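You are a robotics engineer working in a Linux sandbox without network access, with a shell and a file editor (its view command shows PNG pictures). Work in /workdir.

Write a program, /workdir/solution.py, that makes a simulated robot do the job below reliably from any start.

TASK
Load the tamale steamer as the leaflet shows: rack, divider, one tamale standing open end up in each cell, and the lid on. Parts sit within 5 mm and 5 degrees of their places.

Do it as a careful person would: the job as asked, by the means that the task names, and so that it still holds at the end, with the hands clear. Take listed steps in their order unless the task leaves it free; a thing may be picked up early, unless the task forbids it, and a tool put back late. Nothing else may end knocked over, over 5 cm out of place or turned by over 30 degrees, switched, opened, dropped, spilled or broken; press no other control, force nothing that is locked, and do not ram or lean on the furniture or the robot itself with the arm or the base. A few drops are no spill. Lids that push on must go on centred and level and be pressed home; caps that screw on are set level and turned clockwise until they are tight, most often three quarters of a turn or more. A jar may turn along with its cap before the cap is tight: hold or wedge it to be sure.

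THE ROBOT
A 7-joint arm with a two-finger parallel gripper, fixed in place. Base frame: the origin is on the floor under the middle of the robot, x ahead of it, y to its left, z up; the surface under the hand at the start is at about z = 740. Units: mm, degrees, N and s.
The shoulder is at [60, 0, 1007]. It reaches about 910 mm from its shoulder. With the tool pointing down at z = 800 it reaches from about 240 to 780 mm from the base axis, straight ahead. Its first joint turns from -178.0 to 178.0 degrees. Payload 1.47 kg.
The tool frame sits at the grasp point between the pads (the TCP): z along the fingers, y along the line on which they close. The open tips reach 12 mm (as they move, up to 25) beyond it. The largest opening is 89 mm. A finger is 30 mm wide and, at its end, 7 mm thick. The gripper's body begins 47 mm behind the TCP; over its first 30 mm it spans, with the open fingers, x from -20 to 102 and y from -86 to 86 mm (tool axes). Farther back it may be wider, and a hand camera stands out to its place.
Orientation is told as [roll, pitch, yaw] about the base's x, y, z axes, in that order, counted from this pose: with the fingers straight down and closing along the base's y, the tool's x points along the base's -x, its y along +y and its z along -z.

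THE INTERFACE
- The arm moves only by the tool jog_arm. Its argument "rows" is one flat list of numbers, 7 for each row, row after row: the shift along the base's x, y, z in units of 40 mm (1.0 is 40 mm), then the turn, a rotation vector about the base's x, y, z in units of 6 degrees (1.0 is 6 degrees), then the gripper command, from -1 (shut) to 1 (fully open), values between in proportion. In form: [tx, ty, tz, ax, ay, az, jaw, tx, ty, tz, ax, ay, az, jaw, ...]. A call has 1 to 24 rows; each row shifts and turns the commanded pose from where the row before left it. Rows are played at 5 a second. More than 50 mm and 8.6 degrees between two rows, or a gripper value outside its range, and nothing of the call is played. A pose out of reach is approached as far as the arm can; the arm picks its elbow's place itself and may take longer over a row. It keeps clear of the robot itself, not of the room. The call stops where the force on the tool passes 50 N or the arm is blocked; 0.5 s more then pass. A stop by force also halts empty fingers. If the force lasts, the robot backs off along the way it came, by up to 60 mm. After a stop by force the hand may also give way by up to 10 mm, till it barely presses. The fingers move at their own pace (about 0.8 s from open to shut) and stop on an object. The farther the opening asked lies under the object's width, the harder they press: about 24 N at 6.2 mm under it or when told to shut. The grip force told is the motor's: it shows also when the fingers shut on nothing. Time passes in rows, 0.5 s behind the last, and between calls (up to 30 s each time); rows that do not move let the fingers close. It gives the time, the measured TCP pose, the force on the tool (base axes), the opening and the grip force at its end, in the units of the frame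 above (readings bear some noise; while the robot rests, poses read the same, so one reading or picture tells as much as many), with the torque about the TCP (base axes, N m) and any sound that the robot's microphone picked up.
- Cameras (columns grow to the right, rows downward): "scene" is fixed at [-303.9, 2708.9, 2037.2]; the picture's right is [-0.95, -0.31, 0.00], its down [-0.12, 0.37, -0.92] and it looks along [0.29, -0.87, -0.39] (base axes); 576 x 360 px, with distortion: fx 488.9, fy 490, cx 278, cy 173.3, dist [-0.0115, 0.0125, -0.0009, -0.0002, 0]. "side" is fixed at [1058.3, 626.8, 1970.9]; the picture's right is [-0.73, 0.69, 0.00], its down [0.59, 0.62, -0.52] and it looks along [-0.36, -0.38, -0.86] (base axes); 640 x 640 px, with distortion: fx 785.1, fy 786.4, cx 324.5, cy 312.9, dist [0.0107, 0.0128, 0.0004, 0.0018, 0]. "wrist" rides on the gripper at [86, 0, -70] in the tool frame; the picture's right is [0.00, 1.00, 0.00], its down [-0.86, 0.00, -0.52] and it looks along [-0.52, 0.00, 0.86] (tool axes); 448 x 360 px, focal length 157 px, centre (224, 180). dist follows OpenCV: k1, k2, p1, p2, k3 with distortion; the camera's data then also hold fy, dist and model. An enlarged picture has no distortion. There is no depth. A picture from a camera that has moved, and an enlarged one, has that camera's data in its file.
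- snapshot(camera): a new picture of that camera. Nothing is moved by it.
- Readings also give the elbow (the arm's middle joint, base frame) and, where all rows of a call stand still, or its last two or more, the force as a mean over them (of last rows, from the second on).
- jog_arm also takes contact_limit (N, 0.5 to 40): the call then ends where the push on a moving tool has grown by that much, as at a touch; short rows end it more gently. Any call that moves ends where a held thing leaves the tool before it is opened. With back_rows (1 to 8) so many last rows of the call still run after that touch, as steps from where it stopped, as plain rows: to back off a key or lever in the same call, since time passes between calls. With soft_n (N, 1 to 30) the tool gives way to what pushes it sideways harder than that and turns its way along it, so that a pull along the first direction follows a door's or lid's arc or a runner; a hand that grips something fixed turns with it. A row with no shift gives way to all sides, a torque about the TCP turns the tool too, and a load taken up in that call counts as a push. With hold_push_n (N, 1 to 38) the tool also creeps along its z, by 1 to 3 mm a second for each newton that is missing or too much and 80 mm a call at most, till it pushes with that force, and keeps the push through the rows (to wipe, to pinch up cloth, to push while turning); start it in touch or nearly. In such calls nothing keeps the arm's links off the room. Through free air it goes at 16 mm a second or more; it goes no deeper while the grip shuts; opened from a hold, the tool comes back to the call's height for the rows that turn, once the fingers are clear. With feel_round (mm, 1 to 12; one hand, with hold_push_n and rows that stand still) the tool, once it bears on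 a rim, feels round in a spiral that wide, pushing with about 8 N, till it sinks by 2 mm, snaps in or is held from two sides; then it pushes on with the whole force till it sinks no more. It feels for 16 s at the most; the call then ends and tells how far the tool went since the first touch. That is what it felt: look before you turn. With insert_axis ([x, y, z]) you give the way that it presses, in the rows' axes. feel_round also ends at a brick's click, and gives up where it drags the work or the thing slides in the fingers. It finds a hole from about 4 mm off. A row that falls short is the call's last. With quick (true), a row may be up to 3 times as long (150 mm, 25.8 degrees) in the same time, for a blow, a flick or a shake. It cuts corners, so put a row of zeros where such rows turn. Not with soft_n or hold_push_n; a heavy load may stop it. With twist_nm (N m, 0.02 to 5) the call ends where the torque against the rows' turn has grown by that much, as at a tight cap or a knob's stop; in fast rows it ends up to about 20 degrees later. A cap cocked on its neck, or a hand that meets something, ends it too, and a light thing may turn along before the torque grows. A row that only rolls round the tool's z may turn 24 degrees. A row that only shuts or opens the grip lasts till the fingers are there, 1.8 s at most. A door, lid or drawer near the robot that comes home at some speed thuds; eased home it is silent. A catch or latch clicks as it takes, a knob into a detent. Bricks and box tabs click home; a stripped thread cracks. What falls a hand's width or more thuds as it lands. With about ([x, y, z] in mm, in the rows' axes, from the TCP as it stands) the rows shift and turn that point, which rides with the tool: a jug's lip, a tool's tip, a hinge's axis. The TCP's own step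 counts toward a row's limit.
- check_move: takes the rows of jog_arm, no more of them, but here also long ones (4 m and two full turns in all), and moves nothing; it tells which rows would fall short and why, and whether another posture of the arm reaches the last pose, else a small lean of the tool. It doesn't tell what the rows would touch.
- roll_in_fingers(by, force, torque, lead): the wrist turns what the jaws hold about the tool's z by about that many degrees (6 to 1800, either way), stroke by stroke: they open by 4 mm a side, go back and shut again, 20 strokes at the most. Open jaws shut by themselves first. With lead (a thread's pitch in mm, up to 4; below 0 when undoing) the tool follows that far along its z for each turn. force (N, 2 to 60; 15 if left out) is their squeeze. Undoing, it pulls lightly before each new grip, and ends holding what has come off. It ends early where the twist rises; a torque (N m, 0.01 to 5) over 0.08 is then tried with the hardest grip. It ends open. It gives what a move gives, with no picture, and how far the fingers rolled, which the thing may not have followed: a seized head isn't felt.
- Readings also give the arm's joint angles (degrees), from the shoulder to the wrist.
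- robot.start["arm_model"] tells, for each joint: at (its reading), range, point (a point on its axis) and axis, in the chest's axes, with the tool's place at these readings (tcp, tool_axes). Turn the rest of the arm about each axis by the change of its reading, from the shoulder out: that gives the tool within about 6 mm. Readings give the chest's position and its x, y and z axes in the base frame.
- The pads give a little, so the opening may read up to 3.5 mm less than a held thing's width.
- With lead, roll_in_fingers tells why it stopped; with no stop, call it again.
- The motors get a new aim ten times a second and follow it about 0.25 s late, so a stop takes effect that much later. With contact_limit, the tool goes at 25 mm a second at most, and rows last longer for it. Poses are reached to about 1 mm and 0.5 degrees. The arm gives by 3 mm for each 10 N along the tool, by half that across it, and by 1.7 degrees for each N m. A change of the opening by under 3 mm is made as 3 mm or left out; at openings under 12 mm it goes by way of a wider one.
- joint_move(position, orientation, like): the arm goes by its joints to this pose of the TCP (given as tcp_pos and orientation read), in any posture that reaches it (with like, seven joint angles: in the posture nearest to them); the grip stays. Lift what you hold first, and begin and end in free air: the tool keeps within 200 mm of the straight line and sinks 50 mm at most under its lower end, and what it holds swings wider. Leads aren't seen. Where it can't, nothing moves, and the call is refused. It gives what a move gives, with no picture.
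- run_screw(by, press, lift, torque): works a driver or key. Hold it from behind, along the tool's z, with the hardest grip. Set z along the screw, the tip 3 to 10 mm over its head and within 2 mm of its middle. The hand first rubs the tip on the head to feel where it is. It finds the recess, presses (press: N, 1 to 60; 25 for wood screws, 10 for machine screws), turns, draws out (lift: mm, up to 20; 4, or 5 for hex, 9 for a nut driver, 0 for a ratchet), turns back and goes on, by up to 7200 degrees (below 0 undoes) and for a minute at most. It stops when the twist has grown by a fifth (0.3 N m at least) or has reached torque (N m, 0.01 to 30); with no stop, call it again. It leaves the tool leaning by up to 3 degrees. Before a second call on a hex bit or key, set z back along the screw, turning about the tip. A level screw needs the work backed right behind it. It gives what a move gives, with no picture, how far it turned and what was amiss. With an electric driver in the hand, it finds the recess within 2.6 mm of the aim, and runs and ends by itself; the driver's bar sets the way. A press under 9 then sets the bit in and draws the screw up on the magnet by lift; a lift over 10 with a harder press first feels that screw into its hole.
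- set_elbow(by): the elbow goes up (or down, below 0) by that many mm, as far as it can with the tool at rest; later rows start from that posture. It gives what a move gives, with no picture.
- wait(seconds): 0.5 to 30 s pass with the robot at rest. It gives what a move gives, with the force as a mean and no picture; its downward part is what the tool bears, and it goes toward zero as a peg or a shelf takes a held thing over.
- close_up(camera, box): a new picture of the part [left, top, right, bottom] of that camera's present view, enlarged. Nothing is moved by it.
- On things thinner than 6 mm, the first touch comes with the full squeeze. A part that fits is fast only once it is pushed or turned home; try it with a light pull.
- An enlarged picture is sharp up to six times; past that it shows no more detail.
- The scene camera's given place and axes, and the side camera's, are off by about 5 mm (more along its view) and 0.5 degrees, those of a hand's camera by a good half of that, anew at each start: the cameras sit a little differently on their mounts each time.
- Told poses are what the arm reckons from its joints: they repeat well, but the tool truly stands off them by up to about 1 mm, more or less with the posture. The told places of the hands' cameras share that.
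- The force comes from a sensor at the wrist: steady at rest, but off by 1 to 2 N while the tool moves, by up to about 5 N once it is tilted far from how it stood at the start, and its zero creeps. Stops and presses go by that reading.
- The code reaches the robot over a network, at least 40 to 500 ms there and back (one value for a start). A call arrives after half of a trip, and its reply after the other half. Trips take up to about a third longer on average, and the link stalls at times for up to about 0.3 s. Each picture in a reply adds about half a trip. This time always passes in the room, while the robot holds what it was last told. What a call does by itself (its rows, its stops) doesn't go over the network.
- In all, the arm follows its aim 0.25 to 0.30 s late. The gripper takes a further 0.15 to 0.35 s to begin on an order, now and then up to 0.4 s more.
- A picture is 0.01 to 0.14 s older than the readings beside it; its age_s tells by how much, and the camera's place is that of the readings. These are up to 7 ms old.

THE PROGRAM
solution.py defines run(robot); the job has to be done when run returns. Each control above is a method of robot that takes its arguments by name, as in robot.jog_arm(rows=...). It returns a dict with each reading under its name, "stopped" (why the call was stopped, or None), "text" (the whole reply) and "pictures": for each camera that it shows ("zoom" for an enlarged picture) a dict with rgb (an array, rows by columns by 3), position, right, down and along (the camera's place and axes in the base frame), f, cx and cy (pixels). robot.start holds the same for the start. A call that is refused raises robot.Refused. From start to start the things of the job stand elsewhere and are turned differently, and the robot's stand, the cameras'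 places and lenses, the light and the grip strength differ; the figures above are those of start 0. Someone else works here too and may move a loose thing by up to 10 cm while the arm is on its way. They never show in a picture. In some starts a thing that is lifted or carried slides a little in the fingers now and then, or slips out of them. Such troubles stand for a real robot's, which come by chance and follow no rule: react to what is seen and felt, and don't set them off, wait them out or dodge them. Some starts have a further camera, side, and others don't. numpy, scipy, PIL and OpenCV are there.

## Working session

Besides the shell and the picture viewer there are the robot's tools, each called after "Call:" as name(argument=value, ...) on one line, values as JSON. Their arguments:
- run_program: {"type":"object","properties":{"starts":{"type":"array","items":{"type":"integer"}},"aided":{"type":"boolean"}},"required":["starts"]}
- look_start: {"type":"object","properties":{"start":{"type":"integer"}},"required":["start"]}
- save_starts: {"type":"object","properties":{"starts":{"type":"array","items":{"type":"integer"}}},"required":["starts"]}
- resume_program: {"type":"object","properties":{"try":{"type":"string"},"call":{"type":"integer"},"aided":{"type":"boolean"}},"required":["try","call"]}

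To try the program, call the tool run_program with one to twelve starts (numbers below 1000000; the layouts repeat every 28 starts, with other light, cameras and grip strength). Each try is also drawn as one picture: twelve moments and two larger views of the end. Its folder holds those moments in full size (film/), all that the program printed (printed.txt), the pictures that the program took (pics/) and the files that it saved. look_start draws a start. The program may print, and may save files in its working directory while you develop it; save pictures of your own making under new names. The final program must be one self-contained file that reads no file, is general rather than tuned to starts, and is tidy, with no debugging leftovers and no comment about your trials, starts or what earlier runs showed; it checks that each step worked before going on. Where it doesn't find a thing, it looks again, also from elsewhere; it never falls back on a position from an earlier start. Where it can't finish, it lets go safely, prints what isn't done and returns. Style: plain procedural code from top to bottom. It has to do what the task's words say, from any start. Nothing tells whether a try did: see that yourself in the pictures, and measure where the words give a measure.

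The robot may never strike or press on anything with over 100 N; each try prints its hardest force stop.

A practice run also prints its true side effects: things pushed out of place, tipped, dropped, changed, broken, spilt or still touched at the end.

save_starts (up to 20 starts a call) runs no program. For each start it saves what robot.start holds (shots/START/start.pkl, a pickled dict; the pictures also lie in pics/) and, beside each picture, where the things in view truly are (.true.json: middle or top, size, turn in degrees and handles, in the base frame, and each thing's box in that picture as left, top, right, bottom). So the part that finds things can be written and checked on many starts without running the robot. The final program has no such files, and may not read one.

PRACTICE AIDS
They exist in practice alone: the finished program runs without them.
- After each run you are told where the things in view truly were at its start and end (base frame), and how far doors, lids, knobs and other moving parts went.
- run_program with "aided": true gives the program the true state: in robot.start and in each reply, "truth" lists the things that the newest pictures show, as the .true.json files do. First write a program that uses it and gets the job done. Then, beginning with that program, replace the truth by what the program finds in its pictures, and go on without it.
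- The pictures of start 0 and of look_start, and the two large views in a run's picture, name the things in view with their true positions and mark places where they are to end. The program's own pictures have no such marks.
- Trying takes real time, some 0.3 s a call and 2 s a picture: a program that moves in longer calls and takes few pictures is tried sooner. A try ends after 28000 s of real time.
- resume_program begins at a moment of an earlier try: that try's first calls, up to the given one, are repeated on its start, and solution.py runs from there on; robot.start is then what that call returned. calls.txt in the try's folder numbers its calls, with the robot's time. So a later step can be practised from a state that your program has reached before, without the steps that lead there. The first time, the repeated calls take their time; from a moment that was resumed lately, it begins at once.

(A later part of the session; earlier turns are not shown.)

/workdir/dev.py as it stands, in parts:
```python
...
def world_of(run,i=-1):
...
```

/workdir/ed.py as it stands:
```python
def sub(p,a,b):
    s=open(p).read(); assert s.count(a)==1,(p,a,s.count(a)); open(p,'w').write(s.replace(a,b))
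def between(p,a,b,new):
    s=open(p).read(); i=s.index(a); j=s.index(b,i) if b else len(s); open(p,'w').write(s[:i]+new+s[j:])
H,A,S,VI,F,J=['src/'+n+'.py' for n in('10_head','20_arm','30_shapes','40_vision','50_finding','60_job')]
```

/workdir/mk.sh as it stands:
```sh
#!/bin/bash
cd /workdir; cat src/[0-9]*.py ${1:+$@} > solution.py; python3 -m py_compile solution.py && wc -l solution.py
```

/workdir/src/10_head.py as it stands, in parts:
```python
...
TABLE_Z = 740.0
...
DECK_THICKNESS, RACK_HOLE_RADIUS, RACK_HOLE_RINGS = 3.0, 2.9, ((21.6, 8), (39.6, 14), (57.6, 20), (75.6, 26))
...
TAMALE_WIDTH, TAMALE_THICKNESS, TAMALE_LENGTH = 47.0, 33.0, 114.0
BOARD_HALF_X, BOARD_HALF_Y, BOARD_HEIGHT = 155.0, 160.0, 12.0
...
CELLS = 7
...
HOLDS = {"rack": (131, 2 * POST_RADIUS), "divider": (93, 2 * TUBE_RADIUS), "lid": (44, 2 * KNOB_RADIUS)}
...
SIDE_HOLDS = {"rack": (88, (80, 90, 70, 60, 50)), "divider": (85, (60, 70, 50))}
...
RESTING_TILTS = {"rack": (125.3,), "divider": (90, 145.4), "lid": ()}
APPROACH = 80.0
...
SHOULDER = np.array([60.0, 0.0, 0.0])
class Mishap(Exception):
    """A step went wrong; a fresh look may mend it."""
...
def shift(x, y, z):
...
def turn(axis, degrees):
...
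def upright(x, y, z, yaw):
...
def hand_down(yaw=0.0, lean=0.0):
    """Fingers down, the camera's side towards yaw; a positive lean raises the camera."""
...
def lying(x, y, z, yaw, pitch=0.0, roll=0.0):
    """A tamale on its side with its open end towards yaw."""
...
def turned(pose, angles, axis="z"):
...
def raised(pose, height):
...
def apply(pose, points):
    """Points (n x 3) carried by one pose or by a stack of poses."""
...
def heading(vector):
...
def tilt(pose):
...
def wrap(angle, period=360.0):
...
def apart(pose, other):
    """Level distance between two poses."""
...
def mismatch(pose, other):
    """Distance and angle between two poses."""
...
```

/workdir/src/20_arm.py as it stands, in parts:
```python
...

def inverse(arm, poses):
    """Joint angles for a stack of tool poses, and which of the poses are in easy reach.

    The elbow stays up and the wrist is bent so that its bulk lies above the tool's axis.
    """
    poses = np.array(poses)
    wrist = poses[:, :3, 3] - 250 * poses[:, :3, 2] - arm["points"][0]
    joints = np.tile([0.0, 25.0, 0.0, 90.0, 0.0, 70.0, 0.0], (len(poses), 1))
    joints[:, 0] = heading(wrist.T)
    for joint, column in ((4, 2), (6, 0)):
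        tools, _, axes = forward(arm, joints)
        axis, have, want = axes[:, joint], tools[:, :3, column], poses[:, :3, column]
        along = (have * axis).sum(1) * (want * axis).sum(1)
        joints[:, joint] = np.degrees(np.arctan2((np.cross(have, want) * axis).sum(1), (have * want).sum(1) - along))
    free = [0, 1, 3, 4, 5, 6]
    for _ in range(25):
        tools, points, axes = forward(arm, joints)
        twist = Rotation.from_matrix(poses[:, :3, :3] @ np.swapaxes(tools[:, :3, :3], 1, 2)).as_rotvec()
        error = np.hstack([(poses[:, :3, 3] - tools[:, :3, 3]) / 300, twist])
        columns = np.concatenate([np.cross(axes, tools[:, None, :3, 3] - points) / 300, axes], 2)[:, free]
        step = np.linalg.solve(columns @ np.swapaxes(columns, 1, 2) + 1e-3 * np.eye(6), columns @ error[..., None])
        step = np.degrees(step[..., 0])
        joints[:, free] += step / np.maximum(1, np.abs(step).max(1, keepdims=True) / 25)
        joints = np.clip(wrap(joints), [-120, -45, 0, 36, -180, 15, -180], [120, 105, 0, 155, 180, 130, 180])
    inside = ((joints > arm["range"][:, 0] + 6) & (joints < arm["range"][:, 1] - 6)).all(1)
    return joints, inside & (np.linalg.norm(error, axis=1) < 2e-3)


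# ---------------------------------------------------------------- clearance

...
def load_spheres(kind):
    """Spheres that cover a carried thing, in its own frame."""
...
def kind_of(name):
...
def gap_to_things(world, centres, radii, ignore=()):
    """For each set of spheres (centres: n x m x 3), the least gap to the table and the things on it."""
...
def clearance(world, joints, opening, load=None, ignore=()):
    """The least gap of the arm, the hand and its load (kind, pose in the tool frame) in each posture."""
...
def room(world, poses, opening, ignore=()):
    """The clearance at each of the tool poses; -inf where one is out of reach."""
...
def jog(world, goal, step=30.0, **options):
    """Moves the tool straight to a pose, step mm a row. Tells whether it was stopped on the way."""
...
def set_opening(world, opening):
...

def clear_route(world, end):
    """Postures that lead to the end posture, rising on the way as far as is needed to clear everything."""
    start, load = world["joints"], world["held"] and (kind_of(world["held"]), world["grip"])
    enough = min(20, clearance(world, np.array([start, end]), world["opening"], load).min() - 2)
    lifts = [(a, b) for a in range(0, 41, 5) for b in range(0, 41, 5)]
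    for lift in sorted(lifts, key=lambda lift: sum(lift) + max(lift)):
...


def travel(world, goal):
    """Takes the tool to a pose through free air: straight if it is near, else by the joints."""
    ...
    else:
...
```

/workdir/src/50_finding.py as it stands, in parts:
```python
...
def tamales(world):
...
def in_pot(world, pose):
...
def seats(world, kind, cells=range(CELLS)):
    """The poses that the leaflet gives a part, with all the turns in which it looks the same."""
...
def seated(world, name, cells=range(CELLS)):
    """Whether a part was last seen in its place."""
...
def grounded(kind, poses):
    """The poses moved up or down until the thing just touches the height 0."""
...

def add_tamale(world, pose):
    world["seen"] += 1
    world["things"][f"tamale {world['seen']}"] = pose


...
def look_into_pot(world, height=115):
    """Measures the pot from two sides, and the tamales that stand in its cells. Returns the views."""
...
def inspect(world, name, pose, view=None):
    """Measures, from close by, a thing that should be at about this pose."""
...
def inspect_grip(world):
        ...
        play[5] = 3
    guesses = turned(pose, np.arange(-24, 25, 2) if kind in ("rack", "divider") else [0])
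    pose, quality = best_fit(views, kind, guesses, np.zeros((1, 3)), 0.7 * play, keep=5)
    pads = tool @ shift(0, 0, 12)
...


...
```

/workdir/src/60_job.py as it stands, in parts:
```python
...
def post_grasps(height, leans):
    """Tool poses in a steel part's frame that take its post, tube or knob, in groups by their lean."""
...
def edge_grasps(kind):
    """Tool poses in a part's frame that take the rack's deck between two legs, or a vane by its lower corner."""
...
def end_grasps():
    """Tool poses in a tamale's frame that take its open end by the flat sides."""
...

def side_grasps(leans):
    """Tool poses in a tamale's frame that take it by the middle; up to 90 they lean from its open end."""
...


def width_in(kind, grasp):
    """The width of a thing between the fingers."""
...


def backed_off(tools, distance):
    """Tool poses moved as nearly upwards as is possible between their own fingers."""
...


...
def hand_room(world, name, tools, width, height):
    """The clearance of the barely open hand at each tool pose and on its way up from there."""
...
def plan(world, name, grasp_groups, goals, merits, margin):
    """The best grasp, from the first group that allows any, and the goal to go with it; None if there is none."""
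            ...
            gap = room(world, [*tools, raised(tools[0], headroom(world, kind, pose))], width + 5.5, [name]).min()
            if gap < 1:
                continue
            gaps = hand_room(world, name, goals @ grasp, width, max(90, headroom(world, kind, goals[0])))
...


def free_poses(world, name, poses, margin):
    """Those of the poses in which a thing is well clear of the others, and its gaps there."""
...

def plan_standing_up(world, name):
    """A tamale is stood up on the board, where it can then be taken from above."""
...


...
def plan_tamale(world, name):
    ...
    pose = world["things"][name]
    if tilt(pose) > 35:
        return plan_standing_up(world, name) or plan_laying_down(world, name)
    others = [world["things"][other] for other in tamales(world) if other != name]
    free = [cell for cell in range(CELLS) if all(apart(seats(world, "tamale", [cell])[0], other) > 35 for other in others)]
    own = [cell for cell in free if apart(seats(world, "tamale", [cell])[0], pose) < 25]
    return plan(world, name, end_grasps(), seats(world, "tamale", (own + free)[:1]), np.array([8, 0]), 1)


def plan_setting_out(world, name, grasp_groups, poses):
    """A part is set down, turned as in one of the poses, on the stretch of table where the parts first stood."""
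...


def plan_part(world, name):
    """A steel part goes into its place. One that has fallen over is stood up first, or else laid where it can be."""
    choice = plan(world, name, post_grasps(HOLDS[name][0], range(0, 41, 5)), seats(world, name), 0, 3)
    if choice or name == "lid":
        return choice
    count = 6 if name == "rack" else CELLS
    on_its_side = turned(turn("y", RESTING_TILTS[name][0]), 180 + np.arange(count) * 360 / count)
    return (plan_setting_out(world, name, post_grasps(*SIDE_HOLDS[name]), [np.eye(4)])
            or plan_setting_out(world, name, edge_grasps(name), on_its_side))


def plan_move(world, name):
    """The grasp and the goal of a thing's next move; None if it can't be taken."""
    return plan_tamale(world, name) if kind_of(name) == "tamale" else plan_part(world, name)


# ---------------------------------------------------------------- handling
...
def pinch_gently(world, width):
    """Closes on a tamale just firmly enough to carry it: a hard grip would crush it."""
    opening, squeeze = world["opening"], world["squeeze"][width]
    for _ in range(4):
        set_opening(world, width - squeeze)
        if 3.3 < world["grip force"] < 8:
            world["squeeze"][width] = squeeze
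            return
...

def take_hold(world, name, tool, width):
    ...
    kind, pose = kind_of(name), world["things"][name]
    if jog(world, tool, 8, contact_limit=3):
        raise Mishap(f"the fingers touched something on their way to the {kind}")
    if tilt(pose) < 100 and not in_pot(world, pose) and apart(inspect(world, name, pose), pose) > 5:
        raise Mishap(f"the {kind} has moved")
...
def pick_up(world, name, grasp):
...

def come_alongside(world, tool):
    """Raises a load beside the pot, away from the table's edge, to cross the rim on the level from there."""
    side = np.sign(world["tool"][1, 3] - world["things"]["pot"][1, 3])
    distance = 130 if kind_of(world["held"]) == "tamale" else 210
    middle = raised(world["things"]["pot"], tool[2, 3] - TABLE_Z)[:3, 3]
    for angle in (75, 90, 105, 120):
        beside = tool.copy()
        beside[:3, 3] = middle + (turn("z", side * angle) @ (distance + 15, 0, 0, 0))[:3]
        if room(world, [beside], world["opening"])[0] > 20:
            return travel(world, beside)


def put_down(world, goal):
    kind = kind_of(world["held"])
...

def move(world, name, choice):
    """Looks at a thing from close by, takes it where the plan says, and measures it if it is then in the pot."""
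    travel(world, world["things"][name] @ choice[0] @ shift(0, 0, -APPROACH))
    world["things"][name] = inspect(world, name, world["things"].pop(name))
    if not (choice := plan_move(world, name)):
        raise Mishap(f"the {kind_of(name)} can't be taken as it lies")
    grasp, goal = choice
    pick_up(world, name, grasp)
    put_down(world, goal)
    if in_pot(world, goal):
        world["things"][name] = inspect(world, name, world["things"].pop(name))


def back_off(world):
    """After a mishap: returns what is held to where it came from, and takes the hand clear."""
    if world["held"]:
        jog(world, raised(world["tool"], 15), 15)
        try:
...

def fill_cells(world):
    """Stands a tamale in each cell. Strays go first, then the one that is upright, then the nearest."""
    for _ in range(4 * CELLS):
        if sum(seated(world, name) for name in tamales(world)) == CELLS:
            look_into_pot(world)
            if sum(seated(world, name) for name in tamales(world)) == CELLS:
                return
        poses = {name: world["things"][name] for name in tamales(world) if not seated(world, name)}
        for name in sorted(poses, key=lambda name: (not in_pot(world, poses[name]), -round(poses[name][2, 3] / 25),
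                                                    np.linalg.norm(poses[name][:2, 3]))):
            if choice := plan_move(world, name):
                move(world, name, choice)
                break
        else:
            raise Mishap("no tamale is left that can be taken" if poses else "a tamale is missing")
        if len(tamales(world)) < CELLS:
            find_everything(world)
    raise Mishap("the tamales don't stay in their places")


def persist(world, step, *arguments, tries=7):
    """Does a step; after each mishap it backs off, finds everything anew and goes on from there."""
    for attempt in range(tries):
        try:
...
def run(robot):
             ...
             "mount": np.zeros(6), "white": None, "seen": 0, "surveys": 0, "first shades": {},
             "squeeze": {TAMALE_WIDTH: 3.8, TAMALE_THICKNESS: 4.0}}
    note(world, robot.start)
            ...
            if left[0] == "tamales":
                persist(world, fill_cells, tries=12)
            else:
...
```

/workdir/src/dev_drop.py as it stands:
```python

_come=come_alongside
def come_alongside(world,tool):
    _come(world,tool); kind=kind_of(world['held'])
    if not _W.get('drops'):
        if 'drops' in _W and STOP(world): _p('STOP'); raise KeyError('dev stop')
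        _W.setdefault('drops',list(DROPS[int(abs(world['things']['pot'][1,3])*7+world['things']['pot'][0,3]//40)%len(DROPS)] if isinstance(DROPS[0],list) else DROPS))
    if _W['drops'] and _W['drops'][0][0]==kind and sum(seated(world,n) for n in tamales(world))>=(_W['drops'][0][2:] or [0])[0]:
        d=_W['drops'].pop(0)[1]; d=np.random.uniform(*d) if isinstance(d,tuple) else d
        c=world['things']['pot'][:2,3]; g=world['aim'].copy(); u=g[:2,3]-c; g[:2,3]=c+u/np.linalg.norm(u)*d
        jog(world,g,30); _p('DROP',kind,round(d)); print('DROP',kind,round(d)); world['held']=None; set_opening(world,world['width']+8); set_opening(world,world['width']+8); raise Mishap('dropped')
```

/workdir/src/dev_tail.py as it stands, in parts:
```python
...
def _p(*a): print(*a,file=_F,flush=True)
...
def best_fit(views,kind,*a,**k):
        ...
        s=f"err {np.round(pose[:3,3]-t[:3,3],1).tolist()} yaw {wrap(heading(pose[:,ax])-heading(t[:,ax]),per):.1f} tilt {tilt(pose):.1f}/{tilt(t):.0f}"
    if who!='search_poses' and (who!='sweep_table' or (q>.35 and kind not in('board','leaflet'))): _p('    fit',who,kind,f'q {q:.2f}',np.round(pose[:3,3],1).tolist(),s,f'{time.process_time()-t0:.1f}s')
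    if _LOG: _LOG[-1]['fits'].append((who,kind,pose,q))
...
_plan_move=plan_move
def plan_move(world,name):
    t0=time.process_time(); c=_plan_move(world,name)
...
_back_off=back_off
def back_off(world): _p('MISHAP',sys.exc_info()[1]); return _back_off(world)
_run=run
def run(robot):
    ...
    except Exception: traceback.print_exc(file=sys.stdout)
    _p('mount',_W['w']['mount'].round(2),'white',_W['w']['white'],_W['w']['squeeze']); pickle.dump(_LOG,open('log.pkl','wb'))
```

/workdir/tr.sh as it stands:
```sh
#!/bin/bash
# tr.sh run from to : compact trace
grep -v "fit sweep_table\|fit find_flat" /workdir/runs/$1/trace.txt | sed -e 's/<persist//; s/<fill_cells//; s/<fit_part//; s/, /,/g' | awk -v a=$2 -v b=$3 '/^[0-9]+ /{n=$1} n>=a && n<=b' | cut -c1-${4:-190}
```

```bash
cd /workdir && export OMP_NUM_THREADS=1 OPENBLAS_NUM_THREADS=1 && python3 - <<'E'
exec(open('ed.py').read())
between(A,'def clear_route(','def travel','''def subdivided(route, most):
    """The postures that follow the first of a route, with more between them where a joint turns over most degrees."""
    return np.vstack([np.linspace(a, b, 2 + int(np.abs(b - a).max() / most))[1:] for a, b in zip(route, route[1:])])


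def clear_route(world, end):
    """Postures that lead to the end posture, rising on the way as far as is needed to clear everything."""
    start, load = world["joints"], world["held"] and (kind_of(world["held"]), world["grip"])
    gap = clearance(world, np.array([start, end]), world["opening"], load).min()
    lifts = [(a, b) for a in range(0, 41, 5) for b in range(0, 41, 5)]
    for lift in sorted(lifts, key=lambda lift: sum(lift) + max(lift)):
        vias = [joints + by * np.array([0, -1, 0, 0, 0, np.cos(np.radians(joints[4])), 0])
                for joints, by in zip((start, end), lift) if by]
        route = [start, *vias, end]
        if clearance(world, subdivided(route, 1.5), world["opening"], load).min() >= min(20, gap - max(2, gap / 3)):
            return subdivided(route, 140)
    raise Mishap("there is no clear way for the arm")


''')
sub(F,'''    guesses = turned(pose, np.arange(-24, 25, 2) if kind in ("rack", "divider") else [0])
''','''    guesses = turned(pose, {"rack": range(-90, 90, 2), "divider": range(-24, 25, 2)}.get(kind, [0]))
''')
between(J,'def width_in(','def backed_off','''def awkward_grasps():
    """Grasps for a tamale that lies askew or hemmed in: off its middle, across its corners, with the fingertips."""
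    holds = ((3, 90), (3, 70), (3, 110), (28, 90), (-25, 90), (3, 50), (3, 130), (28, 65), (-25, 115), (28, 115),
             (-25, 65), (28, 40), (-25, 140), (32, 20), (32, 0))
    return [[shift(0, 0, z) @ hand_down(yaw + way * skew, side * lean) @ shift(0, 0, -depth)
             for yaw in range(0, 360, 90) for way in ((-1, 1) if skew % 45 else (1,)) for side in (-1, 1)]
            for depth in (14.5, 19) for skew in (0, 15, 30, 45) for z, lean in holds]


def width_in(kind, grasp):
    """The width of a thing between the fingers."""
    if kind == "tamale":
        return round(TAMALE_THICKNESS + (TAMALE_WIDTH - TAMALE_THICKNESS) * abs(grasp[0, 1]))
    return HOLDS[kind][1] if np.hypot(*(grasp @ (0, 0, 12, 1))[:2]) < 40 else DECK_THICKNESS


''')
between(J,'def plan_standing_up(','def plan_setting_out','''def plan_standing_up(world, name, grasp_groups):
    """A tamale is stood up on the board, where it can then be taken from above."""
    board, steps = world["things"]["board"], range(-120, 121, 40)
    goals, gaps = free_poses(world, name, [board @ upright(x, y, BOARD_HEIGHT + TAMALE_LENGTH / 2, yaw)
                                           for x in steps for y in steps for yaw in range(0, 360, 20)], 20)
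    next_gaps = [hand_room(world, name, goals @ grasp, 55, 80) for grasp in end_grasps()[0][::2]]
    gaps = np.minimum(gaps, np.maximum(*next_gaps))
    merits = np.minimum(gaps, 35) - 0.03 * np.linalg.norm(goals[:, :2, 3] - world["things"][name][:2, 3], axis=1)
    return plan(world, name, grasp_groups, goals[gaps > 10], merits[gaps > 10], 12)


def plan_laying_down(world, name):
    """A tamale that can't be stood up as it lies is laid on the board, within easy reach, open end away."""
    sides = grounded("tamale", [lying(0, 0, 0, 0, 0, roll) for roll in range(0, 360, 45)])
    places = [world["things"]["board"] @ upright(x, y, BOARD_HEIGHT + 2, yaw)
              for x in range(-90, 91, 30) for y in range(-120, 121, 20) for yaw in (0, 25)]
    goals, gaps = free_poses(world, name, [place @ side for place in places for side in sides], 14)
    reaches = np.linalg.norm(goals[:, :2, 3] - SHOULDER[:2], axis=1)
    merits = np.minimum(gaps, 30) - np.abs(reaches - 520) / 10 + 15 * np.abs(goals[:, 2, 1])
    return plan(world, name, awkward_grasps(), goals, merits, 2)


def plan_tamale(world, name):
    """An upright tamale goes into the first free cell, or is set right in its own; any other goes via the board."""
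    pose, places = world["things"][name], [seats(world, "tamale", [cell])[0] for cell in range(CELLS)]
    others = [world["things"][other] for other in tamales(world) if other != name]
    free = [cell for cell in range(CELLS) if all(apart(places[cell], other) > 35 for other in others)]
    own = [cell for cell in free if apart(places[cell], pose) < 25]
    if tilt(pose) < 35:
        choice = plan(world, name, end_grasps(), seats(world, "tamale", (own + free)[:1]), np.array([8, 0]), 1)
    else:
        choice = plan_standing_up(world, name, side_grasps((70, 75, 80, 85, 90)))
    return choice or plan_laying_down(world, name)


''')
sub(J,'''def plan_standing_up(world, name, grasp_groups):''','''def plan_standing_up(world, name):''')
sub(J,'''    return plan(world, name, grasp_groups, goals[gaps > 10]''','''    return plan(world, name, side_grasps(), goals[gaps > 10]''')
sub(J,'plan_standing_up(world, name, side_grasps((70, 75, 80, 85, 90)))','plan_standing_up(world, name)')
between(J,'def side_grasps(','def awkward','''def side_grasps():
    """Tool poses in a tamale's frame that take it by the middle, leaning from its open end."""
    return [[shift(0, 0, 3) @ hand_down(yaw, lean) @ shift(0, 0, -14.5) for yaw in range(0, 360, 90)]
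            for lean in (70, 75, 80, 85, 90)]


''')
sub(J,'''world["opening"], world["squeeze"][width]
    for _ in range(4):''','''world["opening"], world["squeezes"].get(width, 3.9)
    for _ in range(6):''')
sub(J,'world["squeeze"][width] = squeeze','world["squeezes"][width] = squeeze')
sub(J,'"squeeze": {TAMALE_WIDTH: 3.8, TAMALE_THICKNESS: 4.0}}','"squeezes": {}}')
sub('src/dev_tail.py',"['squeeze']","['squeezes']")
between(J,'def come_alongside(','def put_down','''def come_alongside(world, tool):
    """Raises a load beside the pot, over the middle of the table, to cross the rim on the level from there."""
    side = np.sign(world["tool"][1, 3] - world["things"]["pot"][1, 3])
    distance = 145 if kind_of(world["held"]) == "tamale" else 225
    middle = raised(world["things"]["pot"], tool[2, 3] - TABLE_Z)[:3, 3]
    points = [middle + (turn("z", side * angle) @ (distance, 0, 0, 0))[:3] for angle in range(45, 121, 15)]
    for point in sorted(points, key=lambda point: abs(point[0] - 570)):
        gate = shift(*(point - tool[:3, 3])) @ tool
        if room(world, [gate], world["opening"])[0] > 20:
            return travel(world, gate)


''')
between(J,'def move(','def back_off','''def move(world, name, choice):
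    """Looks at a thing from close by and, unless it is in its place, takes it where the plan says."""
    travel(world, world["things"][name] @ choice[0] @ shift(0, 0, -APPROACH))
    world["things"][name] = inspect(world, name, world["things"].pop(name))
    if seated(world, name):
        return
    if not (choice := plan_move(world, name)):
        raise Mishap(f"the {kind_of(name)} can't be taken as it lies")
    grasp, goal = choice
    world["checked"] = False
    pick_up(world, name, grasp)
    put_down(world, goal)
    if in_pot(world, goal):
        world["things"][name] = inspect(world, name, world["things"].pop(name))


''')
between(J,'def fill_cells(','def persist','''def fill_cells(world):
    """Stands a tamale in each cell. Strays in the pot go first, then the one that is upright, then the nearest."""
    for _ in range(6 * CELLS):
        poses = {name: world["things"][name] for name in tamales(world) if not seated(world, name)}
        order = sorted(poses, key=lambda name: (not in_pot(world, poses[name]), -round(poses[name][2, 3] / 25),
                                                np.linalg.norm(poses[name][:2, 3])))
        if order:
            name, choice = next(((name, choice) for name in order if (choice := plan_move(world, name))), (None, None))
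            if not name:
                raise Mishap("no tamale is left that can be taken")
            move(world, name, choice)
        elif len(tamales(world)) < CELLS:
            raise Mishap("a tamale is missing")
        elif not world["checked"]:
            look_into_pot(world)
        else:
            return
    raise Mishap("the tamales don't stay in their places")


''')
sub(F,'''            add_tamale(world, pose)
    return views
''','''            add_tamale(world, pose)
    world["checked"] = True
    return views
''')
sub(J,'"squeezes": {}}','"squeezes": {}, "checked": False}')
E
cat > /tmp/t.py <<'E'
exec(open('/workdir/dev.py').read())
w=world_of('016_start2')
def show(w,name):
    t=time.process_time(); c=plan_move(w,name); P=w['things'][name]
    print(P[:3,3],round(tilt(P)),'->',c and ('goal',c[1][:3,3].round().tolist(),round(tilt(c[1])),'pad',(c[0]@(0,0,14.5,1))[:3].round().tolist(),'lean',round(180-tilt(c[0])),'w',width_in('tamale',c[0]),'hand',round(180-tilt(P@c[0])),round(180-tilt(c[1]@c[0]))),f'{time.process_time()-t:.1f}s')
show(w,'tamale 98')
rng=np.random.default_rng(0); pot=w['things']['pot']
for k in range(14):
    while True:
        P=pot@turn('z',rng.uniform(20,160))@shift(rng.uniform(115,160),0,0)@lying(0,0,16.5,rng.uniform(0,360))
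        w['things']['tamale 98']=P; s=load_spheres('tamale')
        g=gap_to_things(w,apply(P,s[:,:3])[None],s[:,3],('tamale 98','table'))[0]
        if 0<g<12: break
    show(w,'tamale 98')
E
python3 /tmp/t.py
```

```text
[322.32 146.1  757.24] 91 -> None 5.2s
[565.75  65.32 756.5 ] 90 -> ('goal', [580.0, 239.0, 809.0], 0, 'pad', [0.0, 0.0, 3.0], 'lean', 70, 'w', 47, 'hand', 20, 70) 1.7s
[536.87 116.83 756.5 ] 90 -> ('goal', [345.0, 433.0, 770.0], 90, 'pad', [0.0, 0.0, 3.0], 'lean', 110, 'w', 47, 'hand', 20, 20) 1.9s
[541.94  96.8  756.5 ] 90 -> ('goal', [345.0, 433.0, 770.0], 90, 'pad', [0.0, 0.0, 3.0], 'lean', 110, 'w', 47, 'hand', 20, 20) 2.0s
[291.06  73.79 756.5 ] 90 -> None 4.4s
[476.14 143.31 756.5 ] 90 -> ('goal', [345.0, 433.0, 770.0], 90, 'pad', [0.0, 0.0, 3.0], 'lean', 130, 'w', 47, 'hand', 40, 40) 1.9s
[519.74 133.61 756.5 ] 90 -> ('goal', [540.0, 235.0, 809.0], 0, 'pad', [0.0, 0.0, 3.0], 'lean', 70, 'w', 47, 'hand', 20, 70) 1.6s
[429.36 151.49 756.5 ] 90 -> None 5.0s
[289.37  97.28 756.5 ] 90 -> None 4.8s
[303.67 117.48 756.5 ] 90 -> ('goal', [345.0, 433.0, 770.0], 90, 'pad', [1.0, -4.0, 5.0], 'lean', 70, 'w', 47, 'hand', 25, 25) 4.0s
[559.08  72.09 756.5 ] 90 -> ('goal', [345.0, 433.0, 770.0], 90, 'pad', [0.0, 0.0, 3.0], 'lean', 110, 'w', 47, 'hand', 20, 20) 2.1s
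[559.48  82.69 756.5 ] 90 -> ('goal', [580.0, 239.0, 809.0], 0, 'pad', [0.0, 0.0, 3.0], 'lean', 70, 'w', 47, 'hand', 20, 70) 1.9s
[408.83 138.58 756.5 ] 90 -> None 5.1s
[330.96 118.1  756.5 ] 90 -> ('goal', [345.0, 433.0, 770.0], 90, 'pad', [0.0, 0.0, -25.0], 'lean', 115, 'w', 47, 'hand', 25, 25) 2.6s
[381.41 132.94 756.5 ] 90 -> None 4.9s
```

```bash
cd /workdir && export OMP_NUM_THREADS=1 OPENBLAS_NUM_THREADS=1 && cat > /tmp/t.py <<'E'
exec(open('/workdir/dev.py').read())
import sys
src=open('src/20_arm.py').read(); s=src[src.index('def inverse'):src.index('# ---------------------------------------------------------------- clearance')]
w=world_of('016_start2'); name='tamale 98'; P0=w['things'][name]
rng=np.random.default_rng(0); pot=w['things']['pot']; Ps=[P0]
for k in range(14):
    while True:
        P=pot@turn('z',rng.uniform(20,160))@shift(rng.uniform(115,160),0,0)@lying(0,0,16.5,rng.uniform(0,360))
        w['things'][name]=P; sp=load_spheres('tamale')
        g=gap_to_things(w,apply(P,sp[:,:3])[None],sp[:,3],(name,'table'))[0]
        if 0<g<12: break
    Ps.append(P)
G=[(z,lean,yaw,d) for z in(-38,-25,3,28,38) for lean in range(-150,151,10) if abs(lean)>25 and not(z<0 and abs(lean)<60) and not(z>5 and abs(lean)>120) for yaw in range(0,360,10) for d in(14.5,19)]
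GG=np.array([shift(0,0,z)@hand_down(yaw,lean)@shift(0,0,-d) for z,lean,yaw,d in G]); Wd=np.array([width_in('tamale',g) for g in GG])
for lim in ('155, 180, 130','163, 180, 145'):
  exec(s.replace('155, 180, 130',lim))
  for k in (0,4,7,8,12,14):
    P=w['things'][name]=Ps[k]; gap=np.full(len(G),-np.inf)
    for wd in set(Wd):
        I=np.nonzero((Wd==wd)&((P@GG)[:,2,2]<-.5))[0]
        if len(I): gap[I]=room(w,P@GG[I],wd+5.5,[name])
    o=np.argsort(-gap)[:4]; sp=load_spheres('tamale')
    print(lim,k,P[:3,3],round(heading(P[:,2])),'potgap',gap_to_things(w,apply(P,sp[:,:3])[None],sp[:,3],(name,'table','board'))[0].round(),[(G[i],round(float(gap[i]),1)) for i in o])
E
python3 /tmp/t.py
```

```text
155, 180, 130 0 [322.32 146.1  757.24] -1 potgap 28.0 [((-38, 70, 60, 19), 9.7), ((-38, -70, 240, 19), 9.7), ((-38, 70, 60, 14.5), 5.5), ((-38, -70, 240, 14.5), 5.5)]
155, 180, 130 4 [291.06  73.79 756.5 ] 29 potgap 7.0 [((-38, 60, 80, 19), -1.1), ((-38, 60, 70, 19), -2.8), ((-25, 60, 70, 19), -2.8), ((-25, -60, 250, 19), -2.8)]
155, 180, 130 7 [429.36 151.49 756.5 ] 10 potgap 16.0 [((38, 70, 100, 19), 2.0), ((28, 60, 100, 19), 0.2), ((38, 60, 100, 19), 0.2), ((38, 80, 90, 19), -1.2)]
155, 180, 130 8 [289.37  97.28 756.5 ] 153 potgap 5.0 [((38, 110, 110, 19), -1.1), ((3, 90, 120, 19), -1.7), ((28, 90, 120, 19), -1.7), ((38, 90, 120, 19), -1.7)]
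155, 180, 130 12 [408.83 138.58 756.5 ] -176 potgap 7.0 [((-38, -130, 280, 19), -0.4), ((-38, 130, 100, 19), -0.4), ((38, 80, 110, 19), -1.2), ((38, -80, 290, 19), -1.2)]
155, 180, 130 14 [381.41 132.94 756.5 ] 2 potgap 2.0 [((-25, -100, 250, 19), 0.6), ((-25, 100, 70, 19), 0.6), ((-38, -90, 250, 19), 0.2), ((-38, 90, 70, 19), 0.2)]
163, 180, 145 0 [322.32 146.1  757.24] -1 potgap 28.0 [((-38, 80, 60, 19), 11.0), ((-38, -80, 240, 19), 11.0), ((-38, 70, 60, 19), 9.7), ((-38, -70, 240, 19), 9.7)]
163, 180, 145 4 [291.06  73.79 756.5 ] 29 potgap 7.0 [((-38, 60, 80, 19), -1.1), ((-25, 70, 70, 19), -1.1), ((-38, 70, 70, 19), -1.1), ((-38, -70, 250, 19), -1.1)]
163, 180, 145 7 [429.36 151.49 756.5 ] 10 potgap 16.0 [((38, 70, 100, 19), 2.0), ((28, 60, 100, 19), 0.2), ((38, 60, 100, 19), 0.2), ((38, 80, 90, 19), -1.2)]
163, 180, 145 8 [289.37  97.28 756.5 ] 153 potgap 5.0 [((28, 90, 110, 19), 2.8), ((3, 90, 110, 19), 2.8), ((38, 90, 110, 19), 2.8), ((-25, 80, 110, 19), 0.8)]
163, 180, 145 12 [408.83 138.58 756.5 ] -176 potgap 7.0 [((38, 60, 100, 19), 1.9), ((38, -60, 280, 19), 1.9), ((28, 50, 100, 19), 0.2), ((28, -50, 280, 19), 0.2)]
163, 180, 145 14 [381.41 132.94 756.5 ] 2 potgap 2.0 [((-38, -100, 260, 19), 4.7), ((-38, 100, 80, 19), 4.7), ((-38, -100, 260, 14.5), 1.3), ((-38, 100, 80, 14.5), 1.3)]
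```

```bash
cd /workdir && export OMP_NUM_THREADS=1 OPENBLAS_NUM_THREADS=1 && python3 - <<'E'
exec(open('ed.py').read())
sub(A,'155, 180, 130','162, 180, 140')
between(J,'def awkward_grasps(','def width_in','')
between(J,'def plan_laying_down(','def plan_tamale','''def awkward_grasps(world, name):
    """The few grasps that best suit a tamale which lies askew or hemmed in, be it off its middle or by the tips."""
    holds = np.array([(z, lean, yaw, depth) for z in (-36, -20, 3, 20, 34) for lean in range(-170, 181, 10)
                      for yaw in range(0, 360, 10) for depth in (14.5, 19) if z * np.cos(np.radians(lean)) > 20
                      or abs(z * np.cos(np.radians(lean))) < 20 and 45 < abs(lean) < 135])
    grasps = np.array([shift(0, 0, z) @ hand_down(yaw, lean) @ shift(0, 0, -depth) for z, lean, yaw, depth in holds])
    tools, gaps = world["things"][name] @ grasps, np.full(len(holds), -np.inf)
    widths = np.array([width_in("tamale", grasp) for grasp in grasps])
    for width in set(widths):
        chosen = (widths == width) & (tools[:, 2, 2] < -0.5)
        gaps[chosen] = room(world, tools[chosen], width + 5.5, [name])
    z, lean, yaw, depth = holds.T
    merits = (np.minimum(gaps, 4) - np.abs(z) / 20 - np.abs(np.abs(lean) - 90) / 40 - np.abs(wrap(yaw, 90)) / 15
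              - depth / 3 - tools[:, 2, 2])
    return [[grasps[k]] for k in np.argsort(-merits) if gaps[k] > 0][:25]


def plan_laying_down(world, name):
    """A tamale that can't be stood up as it lies is laid on the board, within easy reach, open end away."""
    sides = grounded("tamale", [lying(0, 0, 0, 0, 0, roll) for roll in range(0, 360, 45)])
    places = [world["things"]["board"] @ upright(x, y, BOARD_HEIGHT + 2, yaw)
              for x in range(-90, 91, 30) for y in range(-120, 121, 20) for yaw in (0, 25)]
    goals, gaps = free_poses(world, name, [place @ side for place in places for side in sides], 14)
    reaches = np.linalg.norm(goals[:, :2, 3] - SHOULDER[:2], axis=1)
    merits = np.minimum(gaps, 30) - np.abs(reaches - 520) / 10 + 15 * np.abs(goals[:, 2, 1])
    return plan(world, name, awkward_grasps(world, name), goals, merits, 2)


''')
sub(J,'            if gap < 1:\n','            if gap < 0:\n')
sub(J,'''    if jog(world, tool, 8, contact_limit=3):
        raise Mishap(f"the fingers touched something on their way to the {kind}")
''','''    if jog(world, tool, 8, contact_limit=3) and mismatch(world["tool"], tool)[0] > 3:
        raise Mishap(f"the fingers touched something on their way to the {kind}")
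''')
E
cat > /tmp/t.py <<'E'
exec(open('/workdir/dev.py').read())
w=world_of('016_start2')
def show(w,name):
    t=time.process_time(); c=plan_move(w,name); P=w['things'][name]
    print(P[:3,3],round(tilt(P)),'->',c and ('goal',c[1][:3,3].round().tolist(),round(tilt(c[1])),'pad',(c[0]@(0,0,14.5,1))[:3].round().tolist(),'lean',round(180-tilt(c[0])),'w',width_in('tamale',c[0]),'hand',round(180-tilt(P@c[0])),round(180-tilt(c[1]@c[0]))),f'{time.process_time()-t:.1f}s')
show(w,'tamale 98')
rng=np.random.default_rng(0); pot=w['things']['pot']
for k in range(14):
    while True:
        P=pot@turn('z',rng.uniform(20,160))@shift(rng.uniform(115,160),0,0)@lying(0,0,16.5,rng.uniform(0,360))
        w['things']['tamale 98']=P; s=load_spheres('tamale')
        g=gap_to_things(w,apply(P,s[:,:3])[None],s[:,3],('tamale 98','table'))[0]
        if 0<g<12: break
    if k in(3,6,7,11,13): show(w,'tamale 98')
print('in pot')
cell=[c for c in range(7) if all(apart(seats(w,'tamale',[c])[0],w['things'][n])>30 for n in tamales(w))]; print(cell)
S=seats(w,'tamale',cell[:1])[0]
for P in (S@turn('x',180), S@turn('z',90), S@turn('z',45)@turn('x',180),S@shift(-10,0,0)@turn('y',-12),S@turn('z',90)@turn('x',12), pot@lying(0,0,160,20), pot@lying(30,20,160,100,0,90)):
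    w['things']['tamale 98']=P; show(w,'tamale 98')
for n in tamales(w):
    if n!='tamale 98': w['things'].pop(n)
for P in (pot@lying(50,0,112,90),pot@lying(0,45,112,10),pot@lying(-45,0,112,90,0,90),pot@lying(30,30,125,45,-25),pot@lying(30,30,125,45,25)):
    w['things']['tamale 98']=P; show(w,'tamale 98')
E
python3 /tmp/t.py
```

```text
[322.32 146.1  757.24] 91 -> ('goal', [345.0, 433.0, 775.0], 90, 'pad', [0.0, 0.0, -36.0], 'lean', 80, 'w', 45, 'hand', 11, 18) 2.4s
[291.06  73.79 756.5 ] 90 -> None 1.8s
[429.36 151.49 756.5 ] 90 -> ('goal', [412.0, 380.0, 770.0], 90, 'pad', [1.0, -4.0, 36.0], 'lean', 70, 'w', 47, 'hand', 22, 22) 2.2s
[289.37  97.28 756.5 ] 90 -> ('goal', [412.0, 380.0, 770.0], 90, 'pad', [2.0, -4.0, 3.0], 'lean', 90, 'w', 46, 'hand', 20, 20) 2.3s
[408.83 138.58 756.5 ] 90 -> None 1.9s
[381.41 132.94 756.5 ] 90 -> ('goal', [345.0, 433.0, 770.0], 90, 'pad', [-2.0, -4.0, -21.0], 'lean', 100, 'w', 46, 'hand', 22, 22) 2.8s
in pot
[1, 6]
[465.2   61.37 827.  ] 180 -> ('goal', [345.0, 433.0, 777.0], 90, 'pad', [0.0, 0.0, -36.0], 'lean', 160, 'w', 33, 'hand', 20, 70) 6.7s
[465.2   61.37 827.  ] 0 -> None 10.1s
[465.2   61.37 827.  ] 180 -> ('goal', [412.0, 380.0, 777.0], 90, 'pad', [-1.0, -1.0, -40.0], 'lean', 160, 'w', 38, 'hand', 20, 71) 14.2s
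[458.69  53.78 827.  ] 12 -> ('goal', [345.0, 433.0, 777.0], 90, 'pad', [0.0, 0.0, 34.0], 'lean', 40, 'w', 33, 'hand', 28, 50) 1.9s
[465.2   61.37 827.  ] 12 -> ('goal', [352.0, 373.0, 770.0], 90, 'pad', [0.0, 0.0, 34.0], 'lean', 30, 'w', 47, 'hand', 18, 60) 2.9s
[423.54  12.79 900.  ] 90 -> ('goal', [382.0, 215.0, 809.0], 0, 'pad', [0.0, 0.0, 3.0], 'lean', 70, 'w', 47, 'hand', 20, 70) 1.7s
[454.23  31.71 900.  ] 90 -> ('goal', [382.0, 215.0, 809.0], 0, 'pad', [0.0, 0.0, 3.0], 'lean', 70, 'w', 33, 'hand', 20, 70) 1.8s
[473.51  11.01 852.  ] 90 -> ('goal', [518.0, 252.0, 770.0], 90, 'pad', [-2.0, -4.0, 21.0], 'lean', 80, 'w', 46, 'hand', 22, 22) 2.4s
[425.14  57.76 852.  ] 90 -> ('goal', [412.0, 380.0, 770.0], 90, 'pad', [1.0, -4.0, -36.0], 'lean', 90, 'w', 47, 'hand', 10, 10) 2.3s
[378.57  14.39 852.  ] 90 -> ('goal', [345.0, 433.0, 777.0], 90, 'pad', [0.0, 0.0, 34.0], 'lean', 90, 'w', 35, 'hand', 10, 10) 2.6s
[454.59  41.7  865.  ] 115 -> ('goal', [501.0, 230.0, 809.0], 0, 'pad', [0.0, 0.0, 3.0], 'lean', 80, 'w', 47, 'hand', 35, 80) 1.5s
[454.59  41.7  865.  ] 65 -> ('goal', [382.0, 215.0, 809.0], 0, 'pad', [0.0, 0.0, 3.0], 'lean', 70, 'w', 47, 'hand', 5, 70) 1.4s
```

```bash
cd /workdir && export OMP_NUM_THREADS=1 OPENBLAS_NUM_THREADS=1 && python3 - <<'E'
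exec(open('ed.py').read())
sub(J,'def plan_standing_up(world, name):','def plan_standing_up(world, name, grasp_groups):')
sub(J,'    return plan(world, name, side_grasps(), goals[gaps > 10]','    return plan(world, name, grasp_groups, goals[gaps > 10]')
between(J,'    if tilt(pose) < 35:','def plan_setting_out','''    if tilt(pose) > 35:
        return plan_standing_up(world, name, side_grasps()) or plan_laying_down(world, name)
    return (plan(world, name, end_grasps(), seats(world, "tamale", (own + free)[:1]), np.array([8, 0]), 1)
            or plan_standing_up(world, name, awkward_grasps(world, name)))


''')
sub(J,'*arguments, tries=7):','*arguments):')
sub(J,'range(tries)','range(12)')
sub(J,'fill_cells, tries=12)','fill_cells)')
open('src/dev_drop.py','w').write('''
_come=come_alongside
def come_alongside(world,tool):
    _come(world,tool); kind=kind_of(world['held']); order=['rack','divider','tamale','lid']
    D=_W.setdefault('drops',list(DROPS[int(world['things']['pot'][0,3]*977)%len(DROPS)] if isinstance(DROPS[0],list) else DROPS))
    D[:]=[d for d in D if order.index(d[0])>=order.index(kind)]
    if not D and STOP(world): _p('STOP'); raise KeyError('dev stop')
    if D and D[0][0]==kind and sum(seated(world,n) for n in tamales(world))>=(D[0][2:] or [0])[0]:
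        d=D.pop(0)[1]; d=np.random.uniform(*d) if isinstance(d,tuple) else d
        c=world['things']['pot'][:2,3]; g=world['aim'].copy(); u=g[:2,3]-c; g[:2,3]=c+u/np.linalg.norm(u)*d
        jog(world,g,30); _p('DROP',kind,round(d)); print('DROP',kind,round(d)); world['held']=None; set_opening(world,world['width']+8); set_opening(world,world['width']+8); raise Mishap('dropped')
''')
sub('src/dev_tail.py',"    if who!='search_poses' and","    if who=='fit_closely' and 'search_poses' in (sys._getframe(3).f_code.co_name,sys._getframe(4).f_code.co_name): pass\n    elif who!='search_poses' and")
open('src/dev_tail.py','a').write('''_search=search_poses
def search_poses(views,kind,g,p):
    pose,q=_search(views,kind,g,p); _p('    search',kind,len(g),f'q {q:.2f}',np.round(pose[:3,3]).tolist(),'tilt',round(tilt(pose)),'truth',[(t['centre'],t['tilt']) for t in _W['w']['robot'].truth or [] if t['name'].endswith(kind)]); return pose,q
''')
E
F='fit look_into_pot\|travel<survey\|travel<view\|PIC.*survey\|fit_closely deck'; ./tr.sh 016_start2 36 90 150 | grep -v "$F" | awk '/fit_closely rack/{if($5<0.4)next}1' | awk '/fit_closely rack/{n++; if(n>1)next} !/fit_closely rack/{n=0}1' | grep -v "back_off<back_off\|look_from_two" | cut -c1-130 | head -32
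```

```text
36 66.0 travel<come_alongside<come_alongside [482.6,-210.2,1061.6] [-0.1,-0.1,178.8] F [-0.4,-0.1,-1.8] w 14.0 28.0 cmd 0.0 q [-27
37 67.3 jog<come_alongside<put_down [463.1,-139.2,1060.8] [-0.1,-0.1,178.8] F [0.1,0.2,-1.8] w 14.0 28.1 cmd 0.0 q [-24,-10,4,112,
DROP rack 152
38 69.1 set_opening<come_alongside<put_down [463.3,-139.7,1061.1] [-0.1,0.0,178.8] F [0.3,0.1,-0.2] w 22.0 0.1 cmd 22.0 q [-24,-10
39 70.5 set_opening<come_alongside<put_down [463.3,-139.7,1061.1] [-0.1,0.0,178.8] F [0.3,0.1,-0.2] w 22.0 0.1 cmd 22.0 q [-24,-10
MISHAP dropped
    fit fit_closely rack q 0.65 [433.0,-80.9,834.2] err [-0.6,1.0,1.5] yaw 0.3 tilt 88.3/89 0.3s
    plan rack ([423.0,12.0,744.0],'tilt',0,'lean',30) 0.1s
56 123.9 travel<move [396.7,-293.6,887.0] [-8.8,-57.8,89.1] F [-0.8,0.2,-0.3] w 88.8 0.0 cmd 88.8 q [-60,35,-1,93,35,101,26] 
57 PIC 22 inspect<move
    fit fit_closely rack q 0.76 [432.5,-80.3,832.4] err [-1.1,1.7,-0.3] yaw 0.6 tilt 88.9/89 0.1s
    plan rack ([423.0,12.0,744.0],'tilt',0,'lean',30) 0.1s
58 125.6 jog<travel<pick_up [397.8,-293.3,882.6] [-7.9,-58.5,88.4] F [-0.8,0.2,-0.2] w 88.8 0.1 cmd 88.8 q [-59,36,-1,92,35,101,27
59 127.7 set_opening<pick_up<move [397.6,-293.6,882.6] [-7.9,-58.5,88.4] F [-0.5,0.3,-0.2] w 44.5 0.1 cmd 44.0 q [-59,36,-1,92,35,
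60 131.7 jog<take_hold<pick_up [411.0,-226.9,841.6] [-7.9,-58.5,88.4] F [-0.5,0.0,-0.2] w 44.5 0.1 cmd 44.0 q [-55,32,1,107,38,90,
61 133.7 set_opening<take_hold<pick_up [411.2,-226.0,841.6] [-7.9,-58.5,88.5] F [-0.6,-0.1,-0.5] w 14.0 27.7 cmd 0.0 q [-55,31,1,1
62 136.8 jog<pick_up<move [410.7,-226.6,1017.0] [-7.9,-58.6,88.4] F [-0.9,-0.5,-1.5] w 14.0 27.8 cmd 0.0 q [-56,17,0,99,40,109,37]
63 138.3 travel<put_down<move [370.6,-174.2,1130.9] [-17.1,-54.6,103.2] F [-0.3,-0.2,-1.5] w 14.0 27.6 cmd 0.0 q [-56,2,-1,99,40,1
64 141.0 travel<put_down<move [352.4,-22.3,1128.9] [-4.5,30.9,109.3] F [-0.5,0.3,-1.7] w 14.0 27.9 cmd 0.0 q [21,-44,0,134,-31,87,
65 142.3 travel<put_down<move [420.2,17.5,1065.6] [0.1,30.2,118.3] F [-0.7,-0.7,-1.5] w 14.0 27.9 cmd 0.0 q [22,-30,-1,134,-32,75,
66 PIC 23 inspect_grip<put_down<move
    fit inspect_grip rack q 0.12 [423.3,11.5,918.2] err [-1.7,2.5,6.2] yaw 4.1 tilt 0.3/0 0.1s
    fit inspect_grip rack q 0.68 [426.2,5.9,918.9] err [1.2,-3.1,6.9] yaw 0.3 tilt 2.7/0 0.1s
67 PIC 24 inspect_pot<put_down<move
    fit inspect_pot pot q 0.20 [418.0,11.6,740.0] err [-6.0,-0.4,0.0] yaw 0.2 tilt 0.0/0 0.0s
MISHAP the pot is not where it was
69 145.7 travel<put_down<back_off [348.6,-24.8,1144.3] [-4.6,30.7,109.4] F [-0.7,-0.6,-0.6] w 14.0 27.8 cmd 0.0 q [22,-45,-1,131,-
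70 148.4 travel<put_down<back_off [370.4,-175.6,1131.3] [-18.3,-56.5,104.2] F [-1.0,-0.1,-1.9] w 14.0 28.0 cmd 0.0 q [-51,3,-6,99,
71 149.7 travel<put_down<back_off [410.3,-226.2,1016.5] [-8.4,-61.4,88.7] F [-0.5,0.0,-1.6] w 14.0 27.8 cmd 0.0 q [-56,18,-1,98,41
72 PIC 25 inspect_grip<put_down<back_off
    fit inspect_grip rack q 0.08 [433.1,-80.8,1008.3] err [-4.2,2.3,12.3] yaw 3.4 tilt 89.1/83 0.1s
    fit inspect_grip rack q 0.67 [433.2,-81.6,996.3] err [-4.0,1.6,0.3] yaw 3.0 tilt 84.2/83 0.1s
```

```bash
cd /workdir && python3 - <<'E'
exec(open('ed.py').read())
between(J,'def plan_part(','def plan_move','''def plan_part(world, name):
    """An upright steel part goes into its place. Any other is stood up first, or else laid where it can be."""
    grasp_groups = post_grasps(HOLDS[name][0], range(0, 41, 5))
    if tilt(world["things"][name]) < 8 and (choice := plan(world, name, grasp_groups, seats(world, name), 0, 3)):
        return choice
    if name == "lid":
        return plan_setting_out(world, name, grasp_groups, [np.eye(4)])
    count = 6 if name == "rack" else CELLS
    on_its_side = turned(turn("y", RESTING_TILTS[name][0]), 180 + np.arange(count) * 360 / count)
    groups = grasp_groups + post_grasps(*SIDE_HOLDS[name])
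    groups.sort(key=lambda grasps: round(4 * (world["things"][name] @ grasps)[:, 2, 2].min()))
    return (plan_setting_out(world, name, groups, [np.eye(4)])
            or plan_setting_out(world, name, edge_grasps(name), on_its_side))


''')
E
cat > /tmp/d.py <<'E'
DROPS=[('rack',(100,170)),('rack',(25,90)),('divider',(100,160)),('divider',(25,90))]
STOP=lambda w: True
E
./mk.sh src/dev_tail.py /tmp/d.py src/dev_drop.py
```

```text
1512 solution.py
```

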